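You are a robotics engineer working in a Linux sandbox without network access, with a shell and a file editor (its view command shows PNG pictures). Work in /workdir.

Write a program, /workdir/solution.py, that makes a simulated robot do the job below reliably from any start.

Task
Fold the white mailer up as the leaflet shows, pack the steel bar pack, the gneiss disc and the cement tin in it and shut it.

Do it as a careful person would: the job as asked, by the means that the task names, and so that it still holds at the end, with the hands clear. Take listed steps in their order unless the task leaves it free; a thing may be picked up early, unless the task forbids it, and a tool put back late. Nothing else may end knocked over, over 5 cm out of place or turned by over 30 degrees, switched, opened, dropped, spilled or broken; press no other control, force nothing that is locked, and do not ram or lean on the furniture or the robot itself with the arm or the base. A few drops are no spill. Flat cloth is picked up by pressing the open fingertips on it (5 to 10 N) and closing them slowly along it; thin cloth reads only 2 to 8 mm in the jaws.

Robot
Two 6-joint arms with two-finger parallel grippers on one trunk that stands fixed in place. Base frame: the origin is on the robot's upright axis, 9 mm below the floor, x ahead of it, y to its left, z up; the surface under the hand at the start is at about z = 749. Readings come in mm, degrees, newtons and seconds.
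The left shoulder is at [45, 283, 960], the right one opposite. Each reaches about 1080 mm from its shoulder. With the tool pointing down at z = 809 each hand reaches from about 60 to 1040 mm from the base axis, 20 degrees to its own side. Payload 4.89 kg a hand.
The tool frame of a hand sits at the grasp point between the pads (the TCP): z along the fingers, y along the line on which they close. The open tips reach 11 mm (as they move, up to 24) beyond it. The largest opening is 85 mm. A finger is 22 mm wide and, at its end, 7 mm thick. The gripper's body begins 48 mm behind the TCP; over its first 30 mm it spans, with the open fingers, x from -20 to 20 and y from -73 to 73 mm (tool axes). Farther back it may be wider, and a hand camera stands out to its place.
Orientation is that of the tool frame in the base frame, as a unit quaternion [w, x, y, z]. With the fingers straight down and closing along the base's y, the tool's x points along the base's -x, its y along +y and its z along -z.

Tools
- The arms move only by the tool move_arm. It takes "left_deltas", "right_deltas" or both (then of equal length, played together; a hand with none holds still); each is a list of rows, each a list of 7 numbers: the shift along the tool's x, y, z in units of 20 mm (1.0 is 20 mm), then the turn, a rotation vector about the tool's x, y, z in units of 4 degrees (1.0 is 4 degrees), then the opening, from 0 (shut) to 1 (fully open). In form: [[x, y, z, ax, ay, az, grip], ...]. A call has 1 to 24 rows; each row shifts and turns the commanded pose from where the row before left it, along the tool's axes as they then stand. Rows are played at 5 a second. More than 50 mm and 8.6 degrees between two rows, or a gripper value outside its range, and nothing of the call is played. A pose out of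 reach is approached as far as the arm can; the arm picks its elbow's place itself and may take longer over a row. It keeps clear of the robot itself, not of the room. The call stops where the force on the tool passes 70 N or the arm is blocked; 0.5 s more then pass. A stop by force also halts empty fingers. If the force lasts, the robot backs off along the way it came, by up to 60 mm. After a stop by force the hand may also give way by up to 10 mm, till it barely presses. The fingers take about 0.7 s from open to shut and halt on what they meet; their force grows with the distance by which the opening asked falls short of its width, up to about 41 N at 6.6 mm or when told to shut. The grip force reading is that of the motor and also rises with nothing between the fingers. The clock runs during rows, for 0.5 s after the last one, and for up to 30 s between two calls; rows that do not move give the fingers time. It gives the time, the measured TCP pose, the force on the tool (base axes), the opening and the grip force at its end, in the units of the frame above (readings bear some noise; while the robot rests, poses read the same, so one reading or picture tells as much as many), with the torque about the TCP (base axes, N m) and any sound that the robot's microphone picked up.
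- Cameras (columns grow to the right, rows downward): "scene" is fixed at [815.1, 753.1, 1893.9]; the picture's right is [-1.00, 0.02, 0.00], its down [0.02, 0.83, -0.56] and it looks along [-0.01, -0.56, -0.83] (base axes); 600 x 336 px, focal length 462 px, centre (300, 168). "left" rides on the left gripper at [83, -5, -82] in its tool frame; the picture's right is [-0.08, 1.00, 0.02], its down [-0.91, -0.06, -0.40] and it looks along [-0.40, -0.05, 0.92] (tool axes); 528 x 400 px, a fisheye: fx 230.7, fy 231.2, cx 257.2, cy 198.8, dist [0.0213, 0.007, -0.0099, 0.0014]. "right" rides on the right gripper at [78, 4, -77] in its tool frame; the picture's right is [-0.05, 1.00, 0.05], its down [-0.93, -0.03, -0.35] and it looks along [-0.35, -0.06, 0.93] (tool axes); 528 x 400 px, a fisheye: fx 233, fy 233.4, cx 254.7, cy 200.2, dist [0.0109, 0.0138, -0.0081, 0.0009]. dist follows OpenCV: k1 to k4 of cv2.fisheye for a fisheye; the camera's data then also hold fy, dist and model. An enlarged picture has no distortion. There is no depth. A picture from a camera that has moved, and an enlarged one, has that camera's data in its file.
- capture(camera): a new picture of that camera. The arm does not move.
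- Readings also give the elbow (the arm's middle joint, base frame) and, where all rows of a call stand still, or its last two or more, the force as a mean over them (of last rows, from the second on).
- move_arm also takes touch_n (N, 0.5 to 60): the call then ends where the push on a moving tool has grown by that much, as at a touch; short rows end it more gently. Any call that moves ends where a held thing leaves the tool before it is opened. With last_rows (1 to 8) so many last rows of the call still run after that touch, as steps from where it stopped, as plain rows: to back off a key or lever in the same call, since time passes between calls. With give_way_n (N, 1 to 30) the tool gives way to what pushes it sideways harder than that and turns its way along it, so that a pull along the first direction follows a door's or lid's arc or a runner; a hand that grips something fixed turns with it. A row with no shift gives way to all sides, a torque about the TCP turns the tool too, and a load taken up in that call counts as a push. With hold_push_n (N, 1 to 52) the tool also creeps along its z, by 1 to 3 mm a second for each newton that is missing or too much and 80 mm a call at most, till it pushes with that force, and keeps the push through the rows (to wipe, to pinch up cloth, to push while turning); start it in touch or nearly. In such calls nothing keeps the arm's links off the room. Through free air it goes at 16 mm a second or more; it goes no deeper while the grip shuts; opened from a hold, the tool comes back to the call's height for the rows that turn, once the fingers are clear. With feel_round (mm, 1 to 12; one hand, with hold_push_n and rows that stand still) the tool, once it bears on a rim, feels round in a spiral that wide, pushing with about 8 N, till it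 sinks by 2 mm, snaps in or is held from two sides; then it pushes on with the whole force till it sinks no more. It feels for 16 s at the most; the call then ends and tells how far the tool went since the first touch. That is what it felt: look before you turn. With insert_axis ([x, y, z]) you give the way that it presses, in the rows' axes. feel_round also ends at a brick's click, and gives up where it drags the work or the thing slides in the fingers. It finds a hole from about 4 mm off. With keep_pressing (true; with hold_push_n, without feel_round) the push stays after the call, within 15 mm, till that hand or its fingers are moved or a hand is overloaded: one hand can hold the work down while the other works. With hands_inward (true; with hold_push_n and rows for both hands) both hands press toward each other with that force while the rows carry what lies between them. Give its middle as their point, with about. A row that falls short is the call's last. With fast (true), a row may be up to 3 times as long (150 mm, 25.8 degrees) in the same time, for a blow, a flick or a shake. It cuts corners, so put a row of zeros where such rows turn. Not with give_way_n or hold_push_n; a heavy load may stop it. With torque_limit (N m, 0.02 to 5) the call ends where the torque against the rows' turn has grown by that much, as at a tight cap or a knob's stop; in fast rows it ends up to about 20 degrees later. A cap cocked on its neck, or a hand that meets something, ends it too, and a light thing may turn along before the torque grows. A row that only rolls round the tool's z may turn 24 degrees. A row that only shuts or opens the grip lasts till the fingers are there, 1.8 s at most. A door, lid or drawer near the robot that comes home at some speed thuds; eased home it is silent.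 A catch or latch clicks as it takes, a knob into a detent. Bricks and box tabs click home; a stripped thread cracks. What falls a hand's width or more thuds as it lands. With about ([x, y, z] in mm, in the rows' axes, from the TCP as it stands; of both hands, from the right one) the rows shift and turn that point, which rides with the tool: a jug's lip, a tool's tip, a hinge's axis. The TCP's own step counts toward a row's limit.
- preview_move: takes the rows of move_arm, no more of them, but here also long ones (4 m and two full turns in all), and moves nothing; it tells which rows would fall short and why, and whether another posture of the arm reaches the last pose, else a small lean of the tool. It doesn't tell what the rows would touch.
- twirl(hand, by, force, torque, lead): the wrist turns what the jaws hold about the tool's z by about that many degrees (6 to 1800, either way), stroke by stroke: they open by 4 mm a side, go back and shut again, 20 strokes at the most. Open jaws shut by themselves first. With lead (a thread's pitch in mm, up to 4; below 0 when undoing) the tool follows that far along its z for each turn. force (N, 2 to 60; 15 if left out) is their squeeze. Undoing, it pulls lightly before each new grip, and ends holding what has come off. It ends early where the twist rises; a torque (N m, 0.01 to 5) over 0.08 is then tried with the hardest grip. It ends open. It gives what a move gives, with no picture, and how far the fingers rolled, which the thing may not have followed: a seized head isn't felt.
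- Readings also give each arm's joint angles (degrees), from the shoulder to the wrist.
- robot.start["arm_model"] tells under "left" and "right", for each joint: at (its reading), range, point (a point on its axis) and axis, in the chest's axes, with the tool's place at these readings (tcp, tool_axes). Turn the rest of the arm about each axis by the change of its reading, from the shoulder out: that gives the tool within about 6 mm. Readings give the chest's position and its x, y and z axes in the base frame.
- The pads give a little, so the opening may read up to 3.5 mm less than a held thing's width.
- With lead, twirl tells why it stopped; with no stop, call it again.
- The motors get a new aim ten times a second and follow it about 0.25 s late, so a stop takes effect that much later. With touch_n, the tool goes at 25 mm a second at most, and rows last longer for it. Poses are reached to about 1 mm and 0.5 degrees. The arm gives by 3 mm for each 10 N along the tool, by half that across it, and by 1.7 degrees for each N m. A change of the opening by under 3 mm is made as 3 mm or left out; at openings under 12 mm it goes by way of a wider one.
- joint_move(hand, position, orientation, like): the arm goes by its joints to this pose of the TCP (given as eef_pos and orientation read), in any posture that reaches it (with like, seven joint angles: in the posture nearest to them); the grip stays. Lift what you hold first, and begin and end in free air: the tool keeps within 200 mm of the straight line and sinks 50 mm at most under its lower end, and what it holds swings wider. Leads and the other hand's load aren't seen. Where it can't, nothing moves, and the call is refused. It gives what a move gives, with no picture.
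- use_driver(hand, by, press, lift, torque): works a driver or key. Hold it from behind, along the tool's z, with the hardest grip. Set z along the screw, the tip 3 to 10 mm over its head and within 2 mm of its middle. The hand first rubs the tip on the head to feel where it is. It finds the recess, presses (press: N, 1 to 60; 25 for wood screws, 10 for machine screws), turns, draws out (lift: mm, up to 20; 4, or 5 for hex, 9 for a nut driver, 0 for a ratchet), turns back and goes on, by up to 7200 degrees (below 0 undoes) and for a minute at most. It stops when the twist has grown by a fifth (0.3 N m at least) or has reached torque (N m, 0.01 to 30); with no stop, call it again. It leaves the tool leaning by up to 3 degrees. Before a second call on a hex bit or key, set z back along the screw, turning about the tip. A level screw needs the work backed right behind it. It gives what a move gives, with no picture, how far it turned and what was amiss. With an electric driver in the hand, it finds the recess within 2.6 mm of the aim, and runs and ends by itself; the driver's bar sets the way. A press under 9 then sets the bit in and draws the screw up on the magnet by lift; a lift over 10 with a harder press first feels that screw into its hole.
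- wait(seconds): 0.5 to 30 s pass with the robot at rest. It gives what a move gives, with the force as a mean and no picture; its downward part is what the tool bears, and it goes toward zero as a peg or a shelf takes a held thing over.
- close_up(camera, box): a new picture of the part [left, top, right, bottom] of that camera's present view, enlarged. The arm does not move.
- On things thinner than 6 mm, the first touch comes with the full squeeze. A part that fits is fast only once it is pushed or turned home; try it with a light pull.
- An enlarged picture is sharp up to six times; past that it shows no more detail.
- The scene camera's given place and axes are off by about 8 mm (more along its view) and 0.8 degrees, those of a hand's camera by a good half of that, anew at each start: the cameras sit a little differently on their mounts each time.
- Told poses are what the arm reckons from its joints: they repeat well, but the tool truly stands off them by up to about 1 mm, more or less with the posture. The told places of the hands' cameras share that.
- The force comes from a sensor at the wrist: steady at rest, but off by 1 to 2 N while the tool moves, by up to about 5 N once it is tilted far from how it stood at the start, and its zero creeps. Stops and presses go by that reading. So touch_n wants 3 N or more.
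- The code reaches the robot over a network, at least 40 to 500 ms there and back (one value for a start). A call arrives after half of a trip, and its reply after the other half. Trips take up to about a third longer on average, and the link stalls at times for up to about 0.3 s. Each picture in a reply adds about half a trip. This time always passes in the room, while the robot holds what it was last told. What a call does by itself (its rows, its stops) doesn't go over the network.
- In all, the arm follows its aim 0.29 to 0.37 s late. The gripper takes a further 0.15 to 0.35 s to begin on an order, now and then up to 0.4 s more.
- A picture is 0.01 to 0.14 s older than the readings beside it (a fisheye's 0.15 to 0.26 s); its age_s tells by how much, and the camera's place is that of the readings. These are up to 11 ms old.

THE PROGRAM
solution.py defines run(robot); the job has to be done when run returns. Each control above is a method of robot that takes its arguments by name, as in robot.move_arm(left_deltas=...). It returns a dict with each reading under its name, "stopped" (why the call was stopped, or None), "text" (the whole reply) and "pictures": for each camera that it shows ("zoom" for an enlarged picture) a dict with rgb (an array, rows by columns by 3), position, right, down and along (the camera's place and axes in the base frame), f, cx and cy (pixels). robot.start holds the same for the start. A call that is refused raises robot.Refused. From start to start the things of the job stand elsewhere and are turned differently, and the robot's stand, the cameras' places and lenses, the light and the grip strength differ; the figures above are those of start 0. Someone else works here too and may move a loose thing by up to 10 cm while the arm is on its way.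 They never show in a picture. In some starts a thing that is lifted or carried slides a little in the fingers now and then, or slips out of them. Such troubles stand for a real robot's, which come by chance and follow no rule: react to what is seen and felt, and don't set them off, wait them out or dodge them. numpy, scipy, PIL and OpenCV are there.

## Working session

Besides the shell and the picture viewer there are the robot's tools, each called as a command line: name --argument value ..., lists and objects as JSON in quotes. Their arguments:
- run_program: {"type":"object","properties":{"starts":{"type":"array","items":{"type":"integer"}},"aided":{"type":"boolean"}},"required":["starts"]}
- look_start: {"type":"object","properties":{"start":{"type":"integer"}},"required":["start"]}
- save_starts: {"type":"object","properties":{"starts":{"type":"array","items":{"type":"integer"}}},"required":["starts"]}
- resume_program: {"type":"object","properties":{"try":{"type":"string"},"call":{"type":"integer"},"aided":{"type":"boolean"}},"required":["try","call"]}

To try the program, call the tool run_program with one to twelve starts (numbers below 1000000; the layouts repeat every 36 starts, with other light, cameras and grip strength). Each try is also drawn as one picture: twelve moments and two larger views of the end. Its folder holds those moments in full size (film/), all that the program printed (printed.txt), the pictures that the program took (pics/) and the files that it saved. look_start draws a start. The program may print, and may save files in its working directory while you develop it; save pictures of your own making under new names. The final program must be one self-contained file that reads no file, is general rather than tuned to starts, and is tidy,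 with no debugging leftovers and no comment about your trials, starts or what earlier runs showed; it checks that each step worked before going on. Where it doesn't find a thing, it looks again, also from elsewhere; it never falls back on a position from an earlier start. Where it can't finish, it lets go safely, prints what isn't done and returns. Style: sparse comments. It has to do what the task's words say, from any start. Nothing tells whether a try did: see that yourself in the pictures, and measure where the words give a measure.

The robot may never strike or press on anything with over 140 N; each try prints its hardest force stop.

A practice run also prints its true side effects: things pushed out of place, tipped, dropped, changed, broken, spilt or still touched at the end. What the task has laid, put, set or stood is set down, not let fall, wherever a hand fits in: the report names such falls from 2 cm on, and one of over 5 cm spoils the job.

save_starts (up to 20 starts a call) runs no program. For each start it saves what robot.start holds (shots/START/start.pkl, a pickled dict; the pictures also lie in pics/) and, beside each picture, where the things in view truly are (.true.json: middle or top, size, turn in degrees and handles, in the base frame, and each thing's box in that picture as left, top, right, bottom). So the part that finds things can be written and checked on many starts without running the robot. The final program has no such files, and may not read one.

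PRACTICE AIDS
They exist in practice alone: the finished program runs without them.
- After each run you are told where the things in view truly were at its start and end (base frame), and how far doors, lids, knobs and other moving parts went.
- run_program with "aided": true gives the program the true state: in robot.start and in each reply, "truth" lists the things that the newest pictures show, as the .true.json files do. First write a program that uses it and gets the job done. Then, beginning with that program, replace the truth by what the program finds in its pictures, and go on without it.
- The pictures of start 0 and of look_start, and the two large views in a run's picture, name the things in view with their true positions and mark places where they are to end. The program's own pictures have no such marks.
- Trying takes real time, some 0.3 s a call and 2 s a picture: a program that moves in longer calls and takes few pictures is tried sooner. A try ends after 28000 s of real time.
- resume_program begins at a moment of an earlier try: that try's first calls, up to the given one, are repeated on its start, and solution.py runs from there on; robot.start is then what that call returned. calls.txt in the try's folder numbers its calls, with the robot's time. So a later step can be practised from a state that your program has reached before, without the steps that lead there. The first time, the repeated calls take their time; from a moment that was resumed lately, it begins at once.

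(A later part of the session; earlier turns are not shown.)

```bash
cd /workdir && cat src/45_carry.py src/50_fold.py src/60_pack.py src/70_lid.py src/80_run.py
```

```text
    # ------------------------------------------------------------ carrying things

    def grasp_merit(self, side, thing, place, camera, lean, later=False):
        """Above 0 where the arm reaches this grasp of the thing at that place and the fingers have room."""
        pose = place @ thing.grasp(camera, lean)
        room = joint_room(side, np.array([pose, pose @ frame(-100 * Z), frame(30 * Z) @ pose])).min()
        reach = thing.span(camera) / 2 + 16
        fingers = apply(pose, [(0, -reach, 15), (0, reach, 15)])
        gaps = [np.linalg.norm(fingers - other.middle, axis=1).min() - other.length / 2 - 12 for other in self.others(thing.name)]
        merit = min(room, 20, 300 - side * place[1, 3], *gaps)
        if later or not self.flat:
            merit = min(merit, off_tray(np.linalg.inv(self.work_place() if self.flat else self.box) @ pose) - 4)
        elif merit > 0 and off_blank(self.box, fingers).min() < 14:
            merit /= 4
        return merit / (1 + abs(lean) / 30 + abs(lean_and_roll(pose)[2]) / 120 + (thing.span(camera) - thing.width) / 10)

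    def side_of(self, point):
        return 1 if self.table.local(point)[0] > self.station else -1

    def grasps(self, thing, sides, leans):
        """The hand, the camera's bearing and the lean of each possible grasp, the best first."""
        cameras = range(0, 360, 15) if thing.name != PACK else range(0, 360, 90 if thing.length < 75 and len(leans) > 1 else 180)
        options = [(side == self.side_of(thing.middle), self.grasp_merit(side, thing, thing.place, camera, lean), side, camera, lean)
                   for side in sides for camera in cameras for lean in leans]
        return [option[2:] for option in sorted(options, reverse=True) if option[1] > 0]

    def parking_options(self, thing):
        spots = self.free_spots(thing)
        for leans in ((0, 15, -15), (24, -28), (-40, -40)):
            for hand in (self.side_of(thing.middle), -self.side_of(thing.middle)):
                near = spots[np.linalg.norm(spots[:, :2] - (60, -420 * hand), axis=1) < 800 + 5 * abs(leans[1])][:50]
                for side, camera, lean in self.grasps(thing, [hand], leans)[:10]:
                    roll = lean_and_roll(thing.place @ thing.grasp(camera, lean))[2]
                    for spot, spin in itertools.product(near, (0, 25, -25, 50, -50, 75, -75)):
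                        place = flat_frame(*spot, bearing(thing.place[:3, 0]) + spin)
                        if abs(roll + spin) < 175 and self.grasp_merit(side, thing, place, camera, lean) > 0:
                            yield side, camera, lean, place

    def ready_for_packing(self, thing, place):
        cameras = range(0, 360, 180 if thing.name == PACK else 45)
        return max(self.grasp_merit(self.side_of(place[:3, 3]), thing, place, camera, PACKING_LEAN, True) for camera in cameras) > 3

    def parking_plan(self, thing):
        """A hand, a grasp and a free place; if there is one, a place from which the thing can be taken for packing."""
        first = None
        for option in itertools.islice(self.parking_options(thing), 400):
            if self.ready_for_packing(thing, option[-1]):
                return option
            first = first or option
        if first is None:
            raise Failed(f"there is no way to move the {thing.name} aside")
        return first

    def way_to(self, side, goal):
        """A path that keeps the hand and its camera clear of the upright lid."""
        ends = (self.arms.aim[side], goal)
        x, y, _ = self.local([pose[:3, 3] for pose in ends]).T
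        if self.flat or y.max() < 0 or (y.min() > 170 and abs(x[1] - x[0]) < 60):
            return [goal]
        shifts = np.c_[side * np.maximum(265 - side * x, 0), np.minimum(200 - y, 0)] @ self.box[:3, :2].T
        return [frame(shift) @ pose for shift, pose in zip(shifts, ends)] + [goal]

    def pick(self, name, side, camera, lean):
        """Looks at the thing from close by and lifts it. Gives False if it has moved or was missed."""
        arms, expected = self.arms, self.things[name]
        grasp = expected.place @ expected.grasp(camera, lean)
        arms.move({side: self.way_to(side, grasp @ frame(-100 * Z)), -side: self.way_to(-side, self.resting(-side))}, opening=FULL_OPENING)
        cells = grid(frame(expected.middle), (-180, 181), (-180, 181), 3.0)
        thing = find_thing(name, self.look(side), cells, self.others(name), self.box if self.flat else None)
        if thing is None:
            self.withdraw()
            self.seek(name, self.look())
            return False
        spin = wrap(2 * (bearing(thing.place[:3, 0]) - bearing(expected.place[:3, 0]))) / 2 * (name == PACK)
        thing.place = flat_frame(*thing.middle, bearing(expected.place[:3, 0]) + spin)
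        self.things[name] = thing
        self.trace_thing(thing)
        if np.linalg.norm(thing.middle - expected.middle) > 15 or abs(spin) > 12:
            return False
        grasp, span = thing.place @ thing.grasp(camera, lean), thing.span(camera)
        if self.flat and off_blank(self.box, thing.middle) < span / 2 + 25:
            grasp = frame(1.5 * Z) @ grasp
        self.go(side, grasp @ frame(-28 * Z), opening=min(FULL_OPENING, span + 18), speed=120)
        if not self.go(side, grasp, touch_n=12) and abs(arms.grip(side, 0) - span) < 9:
            setattr(thing, "length" if camera % 180 == 90 and name == PACK else "width", arms.width(side) + 0.5)
            arms.carrying = True
            self.go(side, arms.shifted(side, 30 * Z), speed=100)
            return True
        arms.grip(side, FULL_OPENING)
        self.go(side, grasp @ frame(-100 * Z))
        return False

    def set_down(self, side, pose, room):
        arms = self.arms
        self.go(side, frame(8 * Z) @ pose, speed=100)
        if arms.width(side) < 30:
            raise Slipped("it slipped from the fingers")
        self.go(side, frame(-4 * Z) @ pose, speed=12, touch_n=8)
        self.trace("set down")
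        arms.carrying = False
        arms.grip(side, min(FULL_OPENING, arms.width(side) + room))

    def recover(self, name, side):
        """Finds a thing again that has slipped from the fingers."""
        arms = self.arms
        arms.carrying = False
        below = vec(*arms.tip(side)[:2], self.box[2, 3])
        self.go(side, arms.aim[side] @ frame(-80 * Z))
        arms.grip(side, FULL_OPENING)
        cells = grid(frame(below), (-200, 201), (-200, 201), 3.0)
        self.things[name] = find_thing(name, self.look(side), cells, self.others(name), self.box if self.flat else None)
        if self.things[name] is None:
            del self.things[name]
            self.withdraw()
            self.seek(name, self.look())

    def resting(self, side):
        return hand_pose((420, -side * 580, self.box[2, 3] + 250), camera=180) if self.flat else self.aside(side)

    def withdraw(self):
        self.arms.move({side: self.way_to(side, self.lookout(side) if self.flat else self.aside(side)) for side in HAND})

    def park(self, name):
        side, camera, lean, place = self.parking_plan(self.things[name])
        log("   park", name, side, camera, lean, self.table.local(place[:3, 3]))
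        try:
            if self.pick(name, side, camera, lean):
                pose = place @ self.things[name].grasp(camera, lean)
                self.go(side, *self.way_to(side, frame(30 * Z) @ pose))
                self.set_down(side, pose, 18)
                self.things[name].place = place
                self.go(side, pose @ frame(-100 * Z))
        except Slipped:
            self.recover(name, side)

    # ------------------------------------------------------------ folding the tray

    def raise_back(self):
        """Tips the blank over the table's edge to get a finger under the lid, then bends the back wall over."""
        arms = self.arms
        upright = dict(opening=FULL_OPENING, corner=(-11, 0))

        def push(*args):
            return self.box @ back_pose(*args)
        self.go(-1, self.at((0, -110, 90), **upright), self.at((0, -110, 15), **upright), opening=FULL_OPENING)
        self.go(1, self.at((140, 280, 110), (30, 10), 10), self.at((110, 285, 24), (42, 20), 25), opening=0)
        self.go(-1, self.at((0, -110, -8), **upright), speed=25)
        self.trace("tipped",1)
        self.go(1, self.at((68, 264, 24), (42, 20), 25), speed=100)
        self.trace("under")
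        self.go(-1, self.at((0, -108, 30), **upright), self.box @ floor_pose(-36, 40), self.box @ floor_pose(-36, 6), speed=70)
        self.trace("resting")
        arms.press(-1, 35)
        self.trace("pressed",1)
        path = [push(a, 203 - a / 6, 68, (42, 20), 30 - a / 4) for a in range(20, 100, 10)]
        self.go(1, *path, speed=130)
        self.trace("upright",1)
        path = [push(105, 170, 50, (30, 25), 7), push(114, 110, 25, (15, 25), 7), push(114, 52, 5, (5, 25), 7), push(128, 52, 0, (0, 18), 6), push(142, 50, 0, (0, 10), 3), push(150, 48, 0, (0, 5), 3)]
        self.go(1, *path, speed=130)
        self.trace("pushed")
        arms.wait(6)
        self.trace("held",1)
        self.go(1, push(120, 52, 0, (0, 25), 7), self.at((10, 100, 70), (5, 32), 0), self.at((90, 160, 110), (15, 22), 0),
                self.at((240, 150, 170), (15, 10), -45), self.aside(1))
        self.trace("back done",1)
        arms.let_up(-1)
        self.go(-1, self.nudged(-1, 0, -20, 50), self.aside(-1))

    def raise_front(self, side):
        arms = self.arms
        hold = dict(lean=(-side * 22, 0), corner=(0, side * PAD))

        def push(angle, r=50):
            return self.box @ front_pose(side, angle, r)
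        arms.move({-side: [self.at((-side * 70, 0, 110), **hold), self.at((-side * 35, 14, 30), **hold), self.at((-side * 35, 14, 6), **hold)],
                   side: [frame(80 * Z) @ push(0, 76), frame(15 * Z) @ push(0, 76), push(-2, 68)]}, opening=0)
        arms.press(-side, 35)
        self.go(side, *[push(a, 61) for a in range(0, 70, 10)], *map(push, np.linspace(75, 150, 8)), speed=90)
        self.trace("pushed")
        arms.wait(6)
        self.trace("held",1)
        self.go(side, push(110, 52), push(75, 62), self.at((side * 60, -130, 110), (0, -15), outward(side)), self.aside(side))
        self.trace("front done")

    def hold_floor(self, side):
        hold = dict(lean=(side * 25, 0), corner=(0, -side * PAD))
        self.go(side, self.at((side * 75, -5, 110), **hold), self.at((side * 35, 0, 25), **hold), self.at((side * 35, 0, 6), **hold), opening=0)
        self.arms.press(side, 30)

    def fold_ear(self, side, end):
        """Sweeps the front (end -1) or back (end 1) ear well past square, so that it springs back to nearly square."""
        def sweep(angle, r=42):
            return self.box @ ear_pose(side, end, angle, r)
        self.go(side, frame(70 * Z) @ sweep(0, 105), sweep(-28, 88), opening=0)
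        self.go(side, sweep(-35, 50), sweep(0, 47), *map(sweep, np.linspace(18, 163, 9)), speed=90)
        self.trace("ear")
        self.arms.wait(3)
        self.go(side, sweep(110), sweep(75), frame(25 * Z) @ sweep(55, 65), self.at((side * 190, 0, 110), (side * 25, 0)))
        self.trace("ear done")

    def pinch_front(self, side):
        """Takes the front wall between the fingers, upright, and returns the hand's pose in the box frame."""
        def pinch(y, z):
            return hand_pose((side * 50, y, z), (side * 25, 0), 90 - 90 * side)
        self.go(side, self.box @ pinch(-70, 110), self.box @ pinch(-68, 41), opening=45)
        self.go(side, self.box @ pinch(-66, 41), opening=16, rest=2)
        self.go(side, self.box @ pinch(-HALF_DEPTH, 41), opening=0, rest=2)
        return pinch(-HALF_DEPTH, 41)

    def roll_side(self, side, shift=0):
        arms, s = self.arms, side
        outer = ("outer", s)
        held = self.pinch_front(-s)
        self.trace("pinched")
        self.box = self.box @ frame(shift * Y)
        self.go(-s, self.box @ held, speed=100)
        self.trace("shifted")
        self.go(-s, self.box @ frame((34 if s < 0 else 20) * Z, turn(Y, -s * 5)) @ held, speed=80)
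        self.trace("lifted",1)

        def push(angle, r):
            return self.box @ side_pose(s, angle, r)
        self.go(s, self.at((s * 262, 0, 110), (s * 15, 0)), push(14, 150), push(15, 131), opening=0)
        self.trace("under")
        self.go(-s, self.box @ held, speed=80)
        self.trace("lowered")
        self.go(s, *[push(a, 130) for a in range(20, 81, 10)], speed=120)
        self.trace("raised",1)
        wide = 52

        def finger(x, z, lean=0):
            return self.at((s * x, 0, z), (-s * lean, -3), opening=wide, corner=(0, s * wide / 2))

        def rolled(angle):
            r, lean = (np.interp(angle, (90, 155), ends) for ends in ((41, 52), (0, 10)))
            point = outside(("inner", s), {outer: 90, ("top", s): angle / 2, ("inner", s): angle / 2}, s * (INNER_X + r), 0)
            return finger(s * point[0], point[2], lean)
        arms.grip(s, wide)
        self.go(s, finger(112, 112), finger(88, 108), finger(68, 92), rolled(90), speed=70)
        self.trace("level",1)
        if s < 0:
            arms.grip(1, 40)
            self.go(1, self.nudged(1, 30, 0, 70), self.at((205, 20, 150), (25, 0), 0), self.at((195, 130, 140), (30, 0), 0), self.at((130, 130, 130), (45, 0), 0), opening=0)
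            self.go(1, self.at((130, 70, 135), (45, 0), 0), speed=80)
            self.trace("upright",1)
        self.go(s, *map(rolled, (105, 120, 135, 148)), speed=60)
        self.trace("rolled")
        self.go(s, self.at((s * 95, 0, 18), (-s * 10, -3), opening=30), opening=34, rest=2)
        self.trace("near")
        arms.grip(s, 0)
        self.trace("shut")
        self.go(s, self.at((s * 100, 0, 20), (0, -3), opening=10), speed=5)
        self.trace("righted")
        arms.heard = ""
        for lean in (8, 11, 14):
            self.go(s, self.at((s * 104, 0, 59), (-s * lean, -3), opening=10, corner=(0, -s * (5 + 18 * sin(lean)))) @ frame(37 * Z), speed=10)
            self.trace("lean")
            if "click" in arms.heard:
                break
        arms.grip(s, 30)
        self.go(s, self.at((s * 100, 0, 85), (0, -3)))
        arms.grip(s, 0)
        self.go(s, self.at((s * 99, 0, 56), (0, -3)), speed=50)
        self.trace("tamp")
        self.go(s, self.at((s * 100, 0, 100), (0, -3)), self.aside(s))

    # ------------------------------------------------------------ packing

    def berth(self, thing):
        """Where in the tray a thing goes, clear of the wings, the flap and the fingers that bring the next."""
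        half = thing.width / 2
        if thing.name == PACK:
            return vec(half - 81, 4)
        if thing.name == DISC:
            return vec(83 - half, half - 52)
        (x, y), apart = self.local(self.things[DISC].middle)[:2], self.things[DISC].width / 2 + half + 3
        return vec(min(x - np.sqrt(max(apart ** 2 - (26 - y) ** 2, 0)), 28), 26)

    def shove(self, side, thing, goal):
        """Pushes a thing along the tray's floor with the shut fingers."""
        start = self.local(thing.middle)[:2]
        way = unit(goal - start)

        def pusher(middle, gap, z):
            x, y = middle - way * (thing.width / 2 + 13 + gap)
            lean = (np.interp(x, (-20, 70), (18, -16)) * (side > 0), -PACKING_LEAN)
            return self.at((x, y, z), lean, wrap(2 * bearing(way)) / 2 - 90)
        self.go(side, pusher(start, 4, 32), opening=0, rest=3)
        self.go(side, pusher(start, 4, 9), pusher(goal, 0, 9), speed=50)
        self.trace("pushed")
        self.go(side, pusher(goal, 6, 9), pusher(goal, 6, 40))
        thing.place = self.box @ flat_frame(*goal, CARD, -90)

    def put_in(self, name, side, camera):
        if not self.pick(name, side, camera, PACKING_LEAN):
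            return False
        thing = self.things[name]
        berth = self.berth(thing)
        x, y = {PACK: (side * 27, 4), DISC: (27, -14), TIN: berth}[name]

        def over(x, y, z):
            return self.box @ flat_frame(x, y, z, -90) @ thing.grasp(0, PACKING_LEAN)
        self.go(side, *self.way_to(side, over(side * 250, -10, 30)), over(side * 175, -10, 78), over(x, -10, 78), over(x, y, 55))
        self.set_down(side, over(x, y, CARD), 8)
        thing.place = self.box @ flat_frame(x, y, CARD, -90)
        self.go(side, over(x, y, 30), speed=100)
        if name != TIN:
            self.shove(side, thing, berth)
        self.go(side, self.at((side * 30, -10, 100), (0, -PACKING_LEAN)))
        self.go(side, self.at((side * 30, 0, 130), (0, -5)), opening=FULL_OPENING, rest=3)
        self.look(side, tag='packed')
        self.go(side, self.aside(side))
        self.trace_thing(thing)
        return True

    def pack(self, name):
        for _ in range(8):
            options = self.grasps(self.things[name], [self.side_of(self.things[name].middle)], [PACKING_LEAN])
            if not options:
                self.park(name)
                continue
            side, camera, _ = options[0]
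            try:
                if self.put_in(name, side, camera):
                    return
            except Slipped:
                self.recover(name, side)
        raise Failed(f"the {name} could not be packed")

    # ------------------------------------------------------------ the lid

    def above(self, side):
        return self.at((side * 200, -10, 260), (side * 20, -5), outward(side))

    def pinch_flap(self, side):
        pinch = self.box @ flap_pose(side, 0)
        self.go(side, self.above(side), pinch @ frame(-55 * Z), pinch, opening=45)
        self.go(side, pinch, opening=16, rest=2)
        self.arms.grip(side, 0)
        self.trace("flap held")

    def leave_flap(self, side):
        self.arms.grip(side, 40)
        self.go(side, self.arms.aim[side] @ frame(-55 * Z), self.above(side))

    def fold_wing(self, side):
        def sweep(angle, r=42):
            return self.box @ wing_pose(side, angle, r)
        self.go(side, frame(60 * Z) @ sweep(20, 110), sweep(-14, 85), sweep(-22), opening=0)
        self.go(side, *map(sweep, np.linspace(-10, 174, 12)), speed=90)
        self.trace("wing")
        self.arms.wait(6)
        self.go(side, sweep(140), sweep(100), sweep(70, 55), sweep(50, 110))
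        self.trace("wing done", 1)

    def fold_flap(self, side):
        self.go(side, *[self.box @ flap_pose(side, a) for a in np.linspace(10, 88, 8)])
        self.trace("flap")
        self.arms.wait(4)
        self.go(side, *[self.box @ flap_pose(side, a) for a in (75, 62, 50)])
        self.leave_flap(side)
        self.trace("flap done", 1)

    def rim_pose(self, side, z):
        return self.at((side * 105, 0, 66 + z), (side * 20, 0), outward(side), corner=(-4, 0))

    def hold_rim(self, side):
        self.go(side, self.box @ frame(side * 60 * X) @ np.linalg.inv(self.box) @ self.rim_pose(side, 40), self.rim_pose(side, 12), self.rim_pose(side, 3), opening=0)
        self.arms.press(side, 20)
        self.trace("rim held")

    def lid_pose(self, side, angle, gap=0):
        point = outside("lid", {"back": 90, "lid": angle}, side * 15, LID_Y + 100) + gap * vec(0, cos(angle), sin(angle))
        return self.at(point, (side * 10, np.interp(angle, (0, 40), (12, 0))), outward(side), corner=(0, side * np.interp(angle, (20, 60), (12, PAD))))

    def tuck_pose(self, side, lid, flap, r):
        """One open finger on the flap, r from its crease, and the other on the lid."""
        angles = {"back": 90, "lid": lid, "flap": flap}
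        behind = np.sqrt(STRADDLE ** 2 - (r * sin(flap)) ** 2) - r * cos(flap) - CARD
        front = outside("flap", angles, side * 15, FLAP_Y + r)
        rear = outside("lid", angles, side * 15, FLAP_Y - behind)
        return self.at(front, (0, -bearing((rear - front)[1:])), outward(side), STRADDLE, (0, side * STRADDLE / 2))

    def shut_lid(self, side):
        arms = self.arms
        self.go(side, self.at((side * 190, 100, 215), (side * 10, 5), outward(side)), frame(25 * Z) @ self.lid_pose(side, 0, 25), self.lid_pose(side, 0, 10), opening=0)
        self.trace("behind")
        self.go(side, *[self.lid_pose(side, a) for a in (10, 25)], speed=80)
        self.trace("lid 25", 1)
        self.go(side, *[self.lid_pose(side, a) for a in (35, 45, 55)], touch_n=8)
        self.trace("lid 55")
        self.go(side, *[self.lid_pose(side, a) for a in (65, 75, 84)], speed=80)
        self.trace("lid 84")
        arms.wait(4)
        self.go(side, *[self.lid_pose(side, a) for a in (70, 55, 40)], frame(35 * Z) @ self.lid_pose(side, 40))
        self.trace("sprung", 1)

    def tuck_flap(self, side):
        arms = self.arms

        def rear_finger(y, z):
            return self.at((side * 15, y, z), (0, 0), outward(side), STRADDLE, (0, -side * STRADDLE / 2))
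        arms.grip(side, STRADDLE)
        start = self.tuck_pose(side, 47, 50, 49)
        self.go(side, frame(35 * Z) @ start, start, speed=100)
        self.trace("straddle")
        for state in ((51, 73, 45), (52, 95, 42), (53, 116, 41), (62, 116, 40), (68, 111, 39)):
            self.go(side, self.tuck_pose(side, *state), speed=40)
            self.trace("tuck %d %d" % state[:2])
        self.go(side, rear_finger(0, 74), speed=40)
        self.trace("over")
        self.go(side, rear_finger(-35, 69), speed=40)
        self.trace("near")
        self.go(side, rear_finger(-40, 54), speed=10, touch_n=7)
        self.trace("home")
        arms.wait(5)
        self.go(side, self.nudged(side, 0, 0, 60))
        self.trace("free")

    # ------------------------------------------------------------ the whole job

    def fold_tray(self):
        arms = self.arms
        self.flat = False
        self.raise_back()
        self.look(tag='back')
        first = -1 if joint_room(-1, self.box @ front_pose(-1, 0, 72)) > 4 else 1
        self.raise_front(first)
        self.look(tag='front')
        for side in (first, -first):
            if side != first:
                self.hold_floor(first)
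            for end in (-1, 1):
                self.fold_ear(side, end)
            self.go(side, self.aside(side))
            self.look(tag='ears held')
            arms.let_up(-side)
            self.go(-side, self.nudged(-side, -side * 30, 0, 70), self.aside(-side))
            self.find_box(self.look(tag='ears'), [(name, s) for name in ('outer', 'top', 'inner') for s in HAND])
        self.save_state('ears')
        self.roll_side(-1)
        self.go(1, self.at((130, 130, 135), (45, 0), 0), self.at((195, 130, 140), (30, 0), 0), self.at((205, 20, 150), (25, 0), 0), self.aside(1))
        self.find_box(self.look(tag='left'), [(name, 1) for name in ('outer', 'top', 'inner')])
        self.save_state('left')
        self.roll_side(1)
        arms.grip(-1, 40)
        self.go(-1, self.nudged(-1, -30, 0, 70), self.aside(-1))
        self.look(tag='tray')
        self.trace('tray', 1)

    def close(self):
        self.pinch_flap(-1)
        self.fold_wing(1)
        self.go(1, self.above(1))
        self.look(tag='wing r')
        self.leave_flap(-1)
        self.pinch_flap(1)
        self.fold_wing(-1)
        self.go(-1, self.above(-1))
        self.look(tag='wing l')
        self.hold_rim(-1)
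        self.fold_flap(1)
        self.look(tag='flap')
        self.shut_lid(1)
        self.look(tag='sprung')
        self.tuck_flap(1)
        self.arms.let_up(-1)
        self.withdraw()
        self.look(tag='shut')
        self.trace('end', 1)
```

```bash
cd /workdir && cat src/dev.py src/exp.py src/off.py src/clr.py src/mock.py src/mock_fold.py src/mock_plan.py
```

```text
import time, traceback
np.set_printoptions(precision=1,suppress=True,linewidth=220)
LOG=open('log.txt','w')
def log(*a): print(*a,file=LOG,flush=True)
class Spy:
    def __init__(s,robot):
        s.r=robot; s.start=robot.start; s.Refused=robot.Refused; s.T={}; s.n=0; s.see(robot.start); globals()['AIDED']=bool(s.T)
    def see(s,r):
        t=r.get('truth') or []
        if isinstance(t,dict): t=t['things']
        s.live=[k['name'].replace('white mailer ','') for k in t]
        s.T.update(zip(s.live,t))
    def __getattr__(s,n):
        def f(**k):
            r=getattr(s.r,n)(**k); s.n+=1; s.see(r)
            for l in r['text'].splitlines():
                if n in('move_arm','wait') and not l.startswith(('left','right','chest','clock')) and 'as was asked' not in l: log('      >>',s.n,l[:150])
            return r
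        return f
    def box(s):
        m=s.T['white mailer']; o=vec(*m['centre'][:2],m['foot_top_z'][0]); yaw=m['yaw']
        return flat_frame(*o,yaw)
    def angles(s):
        return ' '.join('%s=%.0f'%(''.join(w[0] for w in n.split()),s.T[n]['now']) for n in sorted(s.live) if abs(s.T[n].get('now',0))>=1 and (not ONLY or any(o in n for o in ONLY)))
def zoombox(cam,p,hw):
    d=p-cam['position']; z=d@cam['along']; u=cam['cx']+cam['f']*(d@cam['right'])/z; v=cam['cy']+cam['f']*(d@cam['down'])/z; w=cam['f']*hw/z
    return [max(0,int(u-w*1.78)),max(0,int(v-w)),min(600,int(u+w*1.78)),min(336,int(v+w))]
def trace(self,tag,pic=0):
    a=self.arms; r=a.robot
    if pic and PICS:
        if not hasattr(self,'_cam'): self._cam=r.capture(camera='scene')['pictures']['scene']
        r.close_up(camera='scene',box=zoombox(self._cam,apply(self.box,(0,0,60)),150))
        if WATCH: r.capture(camera=WATCH)
    b=np.linalg.inv(self.box)@r.box() if AIDED else np.eye(4)
    log('%3d %5.1f %-10s'%(r.n,a.reading['clock'],tag),*['%s%s e%.0f w%.0f F%s'%(HAND[h][0],self.local(a.tip(h)).round().astype(int),np.linalg.norm((a.pose(h)-a.aim[h])[:3,3]),a.width(h),(self.box[:3,:3].T@a.force(h)).round().astype(int)) for h in(-1,1)],
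        'box',np.r_[b[:2,3],bearing(b[:3,0]),r.T['white mailer']['tilt'] if AIDED else 0].round().astype(int),r.angles())
Job.trace=trace
def trace_thing(self,t):
    k=self.arms.robot.T.get(t.name)
    if k: log('   thing',t.name,'err',(t.middle[:2]-k['centre'][:2]),'size',vec(t.length,t.width),vec(*k['size']),'yaw err %.0f'%(wrap(2*(bearing(t.place[:3,0])-k['yaw']))/2) if t.name==PACK else '')
Job.trace_thing=trace_thing
WATCH=None
PICS=True
def true_thing(r,n,z):
    t=r.T[n]; return Thing(n,flat_frame(*t['centre'][:2],z,t['yaw']),*t['size'][:2])
_rows=Arms.rows
def rows(self,paths,speed):
    o=_rows(self,paths,speed)
    for s,p in o.items():
        m=joint_room(s,np.array(p)).min()
        if m<0: log('      !! room',HAND[s],round(m))
    return o
Arms.rows=rows
ONLY=()
import pickle, sys
LOOKS=open('looks.pkl','wb')
_look=Job.look
def look(self,*sides,tag=None):
    V=_look(self,*sides); r=self.arms.robot; a=self.arms
    if AIDED: self._cam=r.capture(camera='scene')['pictures']['scene']
    tag=tag or sys._getframe(1).f_code.co_name
    pickle.dump(dict(tag=tag,n=r.n,box=self.box,T=dict(r.T),live=r.live,views=[({**v.lens,'rgb':cv2.imencode('.png',v.lens['rgb'])[1]},v.side,v.mount.copy(),a.pose(v.side),a.width(v.side)) for v in V]),LOOKS); LOOKS.flush()
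    return V
Job.look=look
def save_state(self,tag):
    log('== state',tag,'call',self.arms.robot.n)
    pickle.dump(dict(box=self.box,mounts=self.mounts,table=self.table.__dict__,station=self.station,things={n:t.__dict__ for n,t in self.things.items()},flat=self.flat,opening=self.arms.opening,aim=self.arms.aim,angles=getattr(self,'angles',{})),open(f'state_{tag}.pkl','wb'))
Job.save_state=save_state
def run(robot):
    r=Spy(robot); j=Job(r)
    try:
        j.survey(); j.trace('survey'); log('z err %.1f'%(j.box[2,3]-r.box()[2,3]),'station',j.station,j.table.length,j.mounts)
        for t in j.things.values(): j.trace_thing(t)
        j.place_blank(); j.save_state('placed')
        j.fold_tray(); j.save_state('tray')
        z=j.box[2,3]; j.box=r.box(); j.box[2,3]=z
        for n in (PACK,DISC,TIN): j.pack(n)
        j.look(tag='all packed'); j.box=r.box(); j.box[2,3]=z; j.save_state('packed')
        j.close()
    except Exception: log(traceback.format_exc()); j.trace('error',1)
"""offline helpers"""
import numpy as np, json, cv2, glob, pickle
def load(f):
    c=json.load(open(f[:-4]+'.json')); c={k:(np.array(v) if isinstance(v,list) else v) for k,v in c.items()}
    c['rgb']=cv2.imread(f)[:,:,::-1].copy(); return c
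def project(c,P):
    d=np.asarray(P,float)-c['position']; x,y,z=d@c['right'],d@c['down'],d@c['along']
    if c.get('model')=='fisheye':
        r=np.hypot(x,y)+1e-9; t=np.arctan2(r,z); k=c['dist']; s=t*(1+k[0]*t**2+k[1]*t**4+k[2]*t**6+k[3]*t**8)/r
        s=np.where(t<1.25,s,1e3)
    else: s=1/np.maximum(z,1e-3)
    return np.stack([c['cx']+c['f']*x*s,c['cy']+c.get('fy',c['f'])*y*s],-1)
def warp(c,P):
    u=project(c,P).astype(np.float32); return cv2.remap(c['rgb'],u[...,0],u[...,1],cv2.INTER_LINEAR)
def truth(i):
    T={}
    for f in glob.glob(f'/workdir/shots/{i}/pics/*.true.json'):
        for t in json.load(open(f))['things']: T[t['name']]=t
    return T
def start(i): return pickle.load(open(f'/workdir/shots/{i}/start.pkl','rb'))
def true_box(i):
    import final
    m=truth(i)['white mailer']; return final.flat_frame(*m['centre'][:2],m['foot_top_z'][0],m['yaw'])
def start_views(i):
    import final
    s=start(i); a=final.Arms(type('R',(),{'start':s})); return [final.View(s['pictures'][final.HAND[h]],h,np.zeros(6),a.pose(h),a.width(h)) for h in(-1,1)]
def xyyaw(T): return np.r_[T[:3,3],np.degrees(np.arctan2(T[1,0],T[0,0]))]
def saved_views(d):
    import final
    o,T=pickle.load(open(f'/workdir/runs/{d}/views.pkl','rb')); M={1:np.zeros(6),-1:np.zeros(6)}
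    return [(t,final.View(p,s,M[s],H,w)) for t,p,s,H,w in o],T
def show(ims,cols,f='/workdir/pics/m.png'):
    ims=[np.uint8(np.clip(np.nan_to_num(i),0,255)) for i in ims]; ims=[np.dstack([i]*3) if i.ndim==2 else i[...,::-1] for i in ims]
    h=max(i.shape[0] for i in ims); w=max(i.shape[1] for i in ims); ims=[np.pad(i,((0,h-i.shape[0]+2),(0,w-i.shape[1]+2),(0,0))) for i in ims]
    while len(ims)%cols: ims.append(ims[0]*0)
    cv2.imwrite(f,np.vstack([np.hstack(ims[r:r+cols]) for r in range(0,len(ims),cols)]))
"""offline clearance checker"""
import sys; sys.path.insert(0,'/workdir')
from final import *
def boxpts(x,y,d,st=3):
    g=[np.linspace(a,b,max(2,int(abs(b-a)/st)+1)) for a,b in(x,y,d)]
    return np.stack(np.meshgrid(*g),-1).reshape(-1,3)
def parts(w):
    t=tip_length(w); P={}
    def add(n,p,z0): p=p.copy(); p[:,2]=z0-p[:,2]; P[n]=np.r_[P.get(n,np.zeros((0,3))),p]
    for s in(1,-1):
        add('pad%+d'%s,boxpts((-11,11),(s*w/2,s*(w/2+7)),(0,37),2),t)
        add('bak%+d'%s,boxpts((-7.5,7.5),(s*(w/2+7),s*(w/2+13)),(6,45),2),t)
        d0=24-t
        for d in np.arange(40+d0,103,3):
            y=np.interp(d,(40+d0,50+d0,87,103),(w/2+15,w/2+31,62+w*.03,50+w*.2))
            add('link%+d'%s,boxpts((-20,20),(s*(0 if d>72 else w/2*(72-d)/(32-d0)),s*y),(d,d)),24)
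    a=np.linspace(0,360,60)
    for d in np.arange(105,320,5): add('body',np.c_[42*cos(a),42*sin(a),0*a+d],24)
    add('conn',boxpts((-55,-40),(-12,12),(105,145)),24)
    add('cam',boxpts((62,102),(-20,20),(88,128)),24); add('cam',boxpts((40,70),(-10,10),(120,160)),24)
    return P
def dist(poly,q):
    poly=np.array(poly,float); a=poly; e=np.roll(poly,-1,0)-a
    r=q[:,None,:2]-a; t=np.clip((r*e).sum(-1)/(e*e).sum(-1),0,1); d=np.linalg.norm(r-t[...,None]*e,axis=-1).min(1)
    cr=((a[:,1]>q[:,None,1])!=(a[:,1]+e[:,1]>q[:,None,1]))&(q[:,None,0]<a[:,0]+e[:,0]*(q[:,None,1]-a[:,1])/(e[:,1]+1e-12))
    d=np.where(cr.sum(1)%2==1,-d,d); h=abs(q[:,2]-1.5)-1.5
    return np.where((d<0)&(h<0),d,np.hypot(np.maximum(d,0),np.maximum(h,0)))
def clear(T,w=0,angles={},tilt=None,lim=12):
    """parts nearer than lim to panels; negative = how far inside the outline it pierces"""
    F=panel_frames(angles); out=[]
    for n,p in parts(w).items():
        p=apply(T,p)
        if p[:,2].min()<lim/2 and not n.startswith(('pad','bak')): out.append('%s/table %.0f'%(n,p[:,2].min()))
        for k,(_,_,_,poly) in PANELS.items():
            M=F[k] if tilt is None else tilt@F[k]
            q=apply(np.linalg.inv(M),p); q=q[abs(q[:,2]-1.5)<lim+2]
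            if len(q):
                d=dist(poly,q).min()
                if d<lim: out.append('%s/%s %.0f'%(n,k if isinstance(k,str) else k[0]+'%+d'%k[1],d))
    return ', '.join(out)
def between(A,wa,B,wb):
    from scipy.spatial import cKDTree
    return min((cKDTree(apply(A,p)).query(apply(B,q)[::3])[0].min().round(),n,m) for n,p in parts(wa).items() for m,q in parts(wb).items())
def seesaw(a,edge=-80):
    R=turn(X,a); p=vec(0,edge,0); return frame(p-R@p,R)
def arm_points(side,T):
    m=vec(1,-side,1); z=T[:3,2]*m; wr=T[:3,3]*m-242.1*z-vec(60,420,960)
    hd=bearing(wr)+np.degrees(np.arcsin(133.9/np.hypot(*wr[:2]))); out=vec(cos(hd),sin(hd),0); ac=np.cross(Z,out); link=unit(np.cross(z,ac))
    e=wr-100*link; r,h=e@out,e[2]
    el=np.degrees(np.arccos(np.clip((r*r+h*h-425**2-392.3**2)/(2*425*392.3),-1,1)))
    sh=np.degrees(np.arctan2(r,h)-np.arctan2(392.3*sin(el),425+392.3*cos(el)))
    E=425*(sin(sh)*out+cos(sh)*Z); w1=e+127*ac
    caps={'w3':(wr-20*z,wr+100*z,40),'w2':(e-20*link,wr,40),'w1':(w1+45*ac,e,42),'fore':(E-7*ac,w1,40),'elbow':(E-20*ac,E-150*ac,58),'upper':(-138*ac,E-138*ac,52)}
    return {k:((a+vec(60,420,960))*m,(b+vec(60,420,960))*m,r) for k,(a,b,r) in caps.items()}
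def armclear(side,box,T,angles={},lim=25):
    F=panel_frames(angles); out=[]
    for n,(a,b,r) in arm_points(side,box@T).items():
        p=apply(np.linalg.inv(box),np.linspace(a,b,40))
        for k,(_,_,_,poly) in PANELS.items():
            d=max(dist(poly,apply(np.linalg.inv(F[k]),p)).min(),0)-r
            if d<lim: out.append('%s/%s %.0f'%(n,k if isinstance(k,str) else k[0]+'%+d'%k[1],d))
        if p[:,2].min()-r<lim and n[0]=='w': out.append('%s/table %.0f'%(n,p[:,2].min()-r))
    return ', '.join(out)
def armarm(box,A,B):
    P=arm_points(1,box@A); Q=arm_points(-1,box@B)
    return min((np.linalg.norm(np.linspace(a,b,30)[:,None]-np.linspace(c,d,30),axis=-1).min().round()-r-q,n,m) for n,(a,b,r) in P.items() for m,(c,d,q) in Q.items())
TRAY={'front':90,'back':90,**{(n,s):90 for n in('front ear','back ear','outer','top','inner') for s in(1,-1)}}
"""kinematic mock: reach check of the fixed moves for a given work place"""
import sys; sys.path[:0]=['/workdir/src','/workdir']
from off import *; from final import *; import final, copy
final.log=lambda *a: None
np.set_printoptions(precision=0,suppress=True,linewidth=220)
TB=pickle.load(open('/workdir/pics/tables.pkl','rb'))
class MArms(Arms):
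    def __init__(s,st):
        s.reading=st; s.aim={h:Arms.pose(s,h) for h in HAND}; s.opening={1:85,-1:85}; s.heard='click'; s.carrying=False; s.rec=[]; s.tag=''
    def pose(s,h): return s.aim[h]
    def width(s,h): return s.opening[h]
    def wait(s,t): pass
    def move(s,paths,speed=200,opening=None,rest=0,**o):
        P=s.rows(paths,speed)
        f=sys._getframe(1)
        while f.f_code.co_name in('go','grip','press','let_up'): f=f.f_back
        n=len(next(iter(P.values())))
        s.rec.append((f.f_code.co_name,f.f_lineno,{h:np.array(P.get(h,[s.aim[h]]*n)) for h in HAND},list(P)))
        for h,p in P.items():
            s.aim[h]=p[-1]
            if opening is not None: s.opening[h]=opening
        return False
def job(i):
    j=Job.__new__(Job); j.arms=MArms(start(i)); j.table,j.box=copy.deepcopy(TB[i]); j.flat=True; j.trace=lambda *a:None; j.trace_thing=lambda *a:None
    TT=truth(i); z=j.box[2,3]
    j.things={n:Thing(n,flat_frame(*TT[n]['centre'][:2],z,TT[n]['yaw']*(n==PACK)),*TT[n]['size'][:2]) for n in TINTS}
    t=j.table; t.length=1200; t.cells=grid(t.frame,(-1200,0),(0,900),5); u,v,_=np.moveaxis(t.local(t.cells),-1,0)
    t.room=ndimage.distance_transform_edt(~((v>700)|((v>480)&(u<-370)&(u>-840))))*5
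    j.station=j.choose_station(); return j
def rooms(j):
    R={}
    for n,l,P,moved in j.arms.rec:
        for h in moved:
            m=joint_room(h,P[h]).min(); k=(n,l,HAND[h][0]); R[k]=min(R.get(k,99),m)
    return R
import inspect
exec(inspect.getsource(joint_room).replace('def joint_room','def room_parts').replace('np.minimum.reduce([elbow - 15,','np.array([np.where(elbow>15,elbow-15,810.3-np.hypot(r,h)),'))
PN=['far','near','shoulder','pitch','swing','roll']
def rooms(j):
    R={}
    for n,l,P,moved in j.arms.rec:
        for h in moved:
            m=room_parts(h,P[h]).min(1)
            for q,x in zip(PN,m):
                k='%s:%d%s/%s'%(n[:9],l,HAND[h][0],q); R[k]=min(R.get(k,99),x)
    return R
def bad(j,lim=2): 
    R=rooms(j); return ' '.join('%s %.0f'%(k,R[k]) for k in sorted(R,key=R.get) if R[k]<lim)
def sim_place(j,out):
    final.find_thing=lambda name,*a: copy.deepcopy(j.things[name]); final.calibrate=lambda v,T,h:T
    j.table.refine_edge=lambda *a:1; j.look=lambda *a:[]; j.find_box=lambda *a:0
    def pick(name,side,camera,lean):
        t=j.things[name]; out.append('%s%s/%d%s'%(HAND[side][0].upper(),name.split()[-1],lean,j.table.local(t.middle)[:2].round().astype(int)))
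        j.arms.grip=lambda s,o: j.arms.opening.update({s:t.span(camera)}) or t.span(camera)
        r=Job.pick(j,name,side,camera,lean); del j.arms.grip; return r
    def slide(nooks,route):
        out.append('<%s %d>'%(','.join(n[0][:2] for n in nooks.values()),len(route))); Job.slide(j,nooks,route)
    j.pick=pick; j.slide=slide
    j.look_round(); j.place_blank()
import clr
GP={w:np.concatenate([p[::7] for p in clr.parts(w).values()]) for w in(0,)}
def plate(j):
    R={}
    for n,l,P,moved in j.arms.rec:
        for h in moved:
            for T in P[h]:
                if T[0,3]<480:
                    p=apply(T,GP[0]); d=np.hypot(np.maximum(p[:,0]-175,0),np.maximum(p[:,2]-797,0)).min()
                    if d==0: d=np.maximum(p[:,0]-175,p[:,2]-797).min()
                    k='%s:%d%s'%(n[:9],l,HAND[h][0]); R[k]=min(R.get(k,99),d)
    return ' '.join('%s/plate %.0f'%(k,R[k]) for k in sorted(R,key=R.get) if R[k]<25)
def stand(j,lim=45):
    R={}; n=unit([0,-250,190]); up=unit([0,190,250])
    def d(p):
        q=j.table.local(p)-(0,490,0); a=q@up; 
        return np.sqrt(np.maximum(abs(q[:,0]+605)-235,0)**2+np.maximum(abs(a-160)-160,0)**2+np.maximum(q@n,0)**2).min()
    for f,l,P,moved in j.arms.rec:
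        for h in moved:
            for T in P[h]:
                m=min([d(apply(T,GP[0][::5]))]+[d(np.linspace(a,b,8))-r for a,b,r in clr.arm_points(h,T).values()])
                k='%s:%d%s'%(f[:9],l,HAND[h][0]); R[k]=min(R.get(k,99),m)
    return ' '.join('%s/stand %.0f'%(k,R[k]) for k in sorted(R,key=R.get) if R[k]<lim)
def armarm(j,lim=25):
    R={}
    for f,l,P,moved in j.arms.rec:
        for A,B in zip(P[1],P[-1]):
            m=clr.armarm(np.eye(4),A,B); k='%s:%d/%s-%s'%(f[:9],l,*m[1:]); R[k]=min(R.get(k,99),m[0])
    return ' '.join('%s %.0f'%(k,R[k]) for k in sorted(R,key=R.get) if R[k]<lim)
def tray(j,first,lim=15):
    R={}; F=panel_frames(clr.TRAY); inv=np.linalg.inv(j.box)
    def d(p):
        q=apply(inv,p); return min(np.linalg.norm(np.maximum(abs(q-c)-h,0),axis=1).min() for c,h in(((0,64,150),(84,5,91)),((0,66,125),(145,8,45)),((100,0,33),(5,63,33)),((-100,0,33),(5,63,33)),((0,-62,32),(100,2,32))))
    for f,l,P,moved in j.arms.rec[first:]:
        for h in moved:
            for T in P[h]:
                m=min([d(apply(T,GP[0][::2]))]+[d(np.linspace(a,b,12))-r for a,b,r in clr.arm_points(h,T).values()])
                k='%s:%d%s'%(f[:9],l,HAND[h][0]); R[k]=min(R.get(k,99),m)
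    return ' '.join('%s/tray %.0f'%(k,R[k]) for k in sorted(R,key=R.get) if R[k]<lim)
import sys; sys.path[:0]=['/workdir/src']
from mock import *
for i in range(36):
    j=job(i); W=j.work_place()
    j.box=W; j.arms.aim={h:j.aside(h) for h in HAND}; j.arms.rec=[]
    j.fold_tray(); j.close()
    print('%2d'%i,'yaw %.0f u %.0f'%(xyyaw(W)[3],j.station),W[:2,3],'%.0f'%working_room(W),'R' if joint_room(-1, W @ front_pose(-1, 0, 72))<=4 else '',bad(j,4)[:330],plate(j),stand(j),armarm(j))
import sys,time; sys.path[:0]=['/workdir/src']
from mock import *
for i in (map(int,sys.argv[1:]) if sys.argv[1:] else range(36)):
    j=job(i); out=[]; t0=time.time(); k=999
    try:
        sim_place(j,out); out.append('|'); j.flat=False; j.withdraw(); k=len(j.arms.rec)
        for n in (PACK,DISC,TIN): j.pack(n)
    except Failed as e: out.append('FAILED '+str(e))
    print(i,' '.join(out),'%.0fs'%(time.time()-t0),'##',bad(j,0),plate(j),stand(j,25),armarm(j),tray(j,k,2.5))
```

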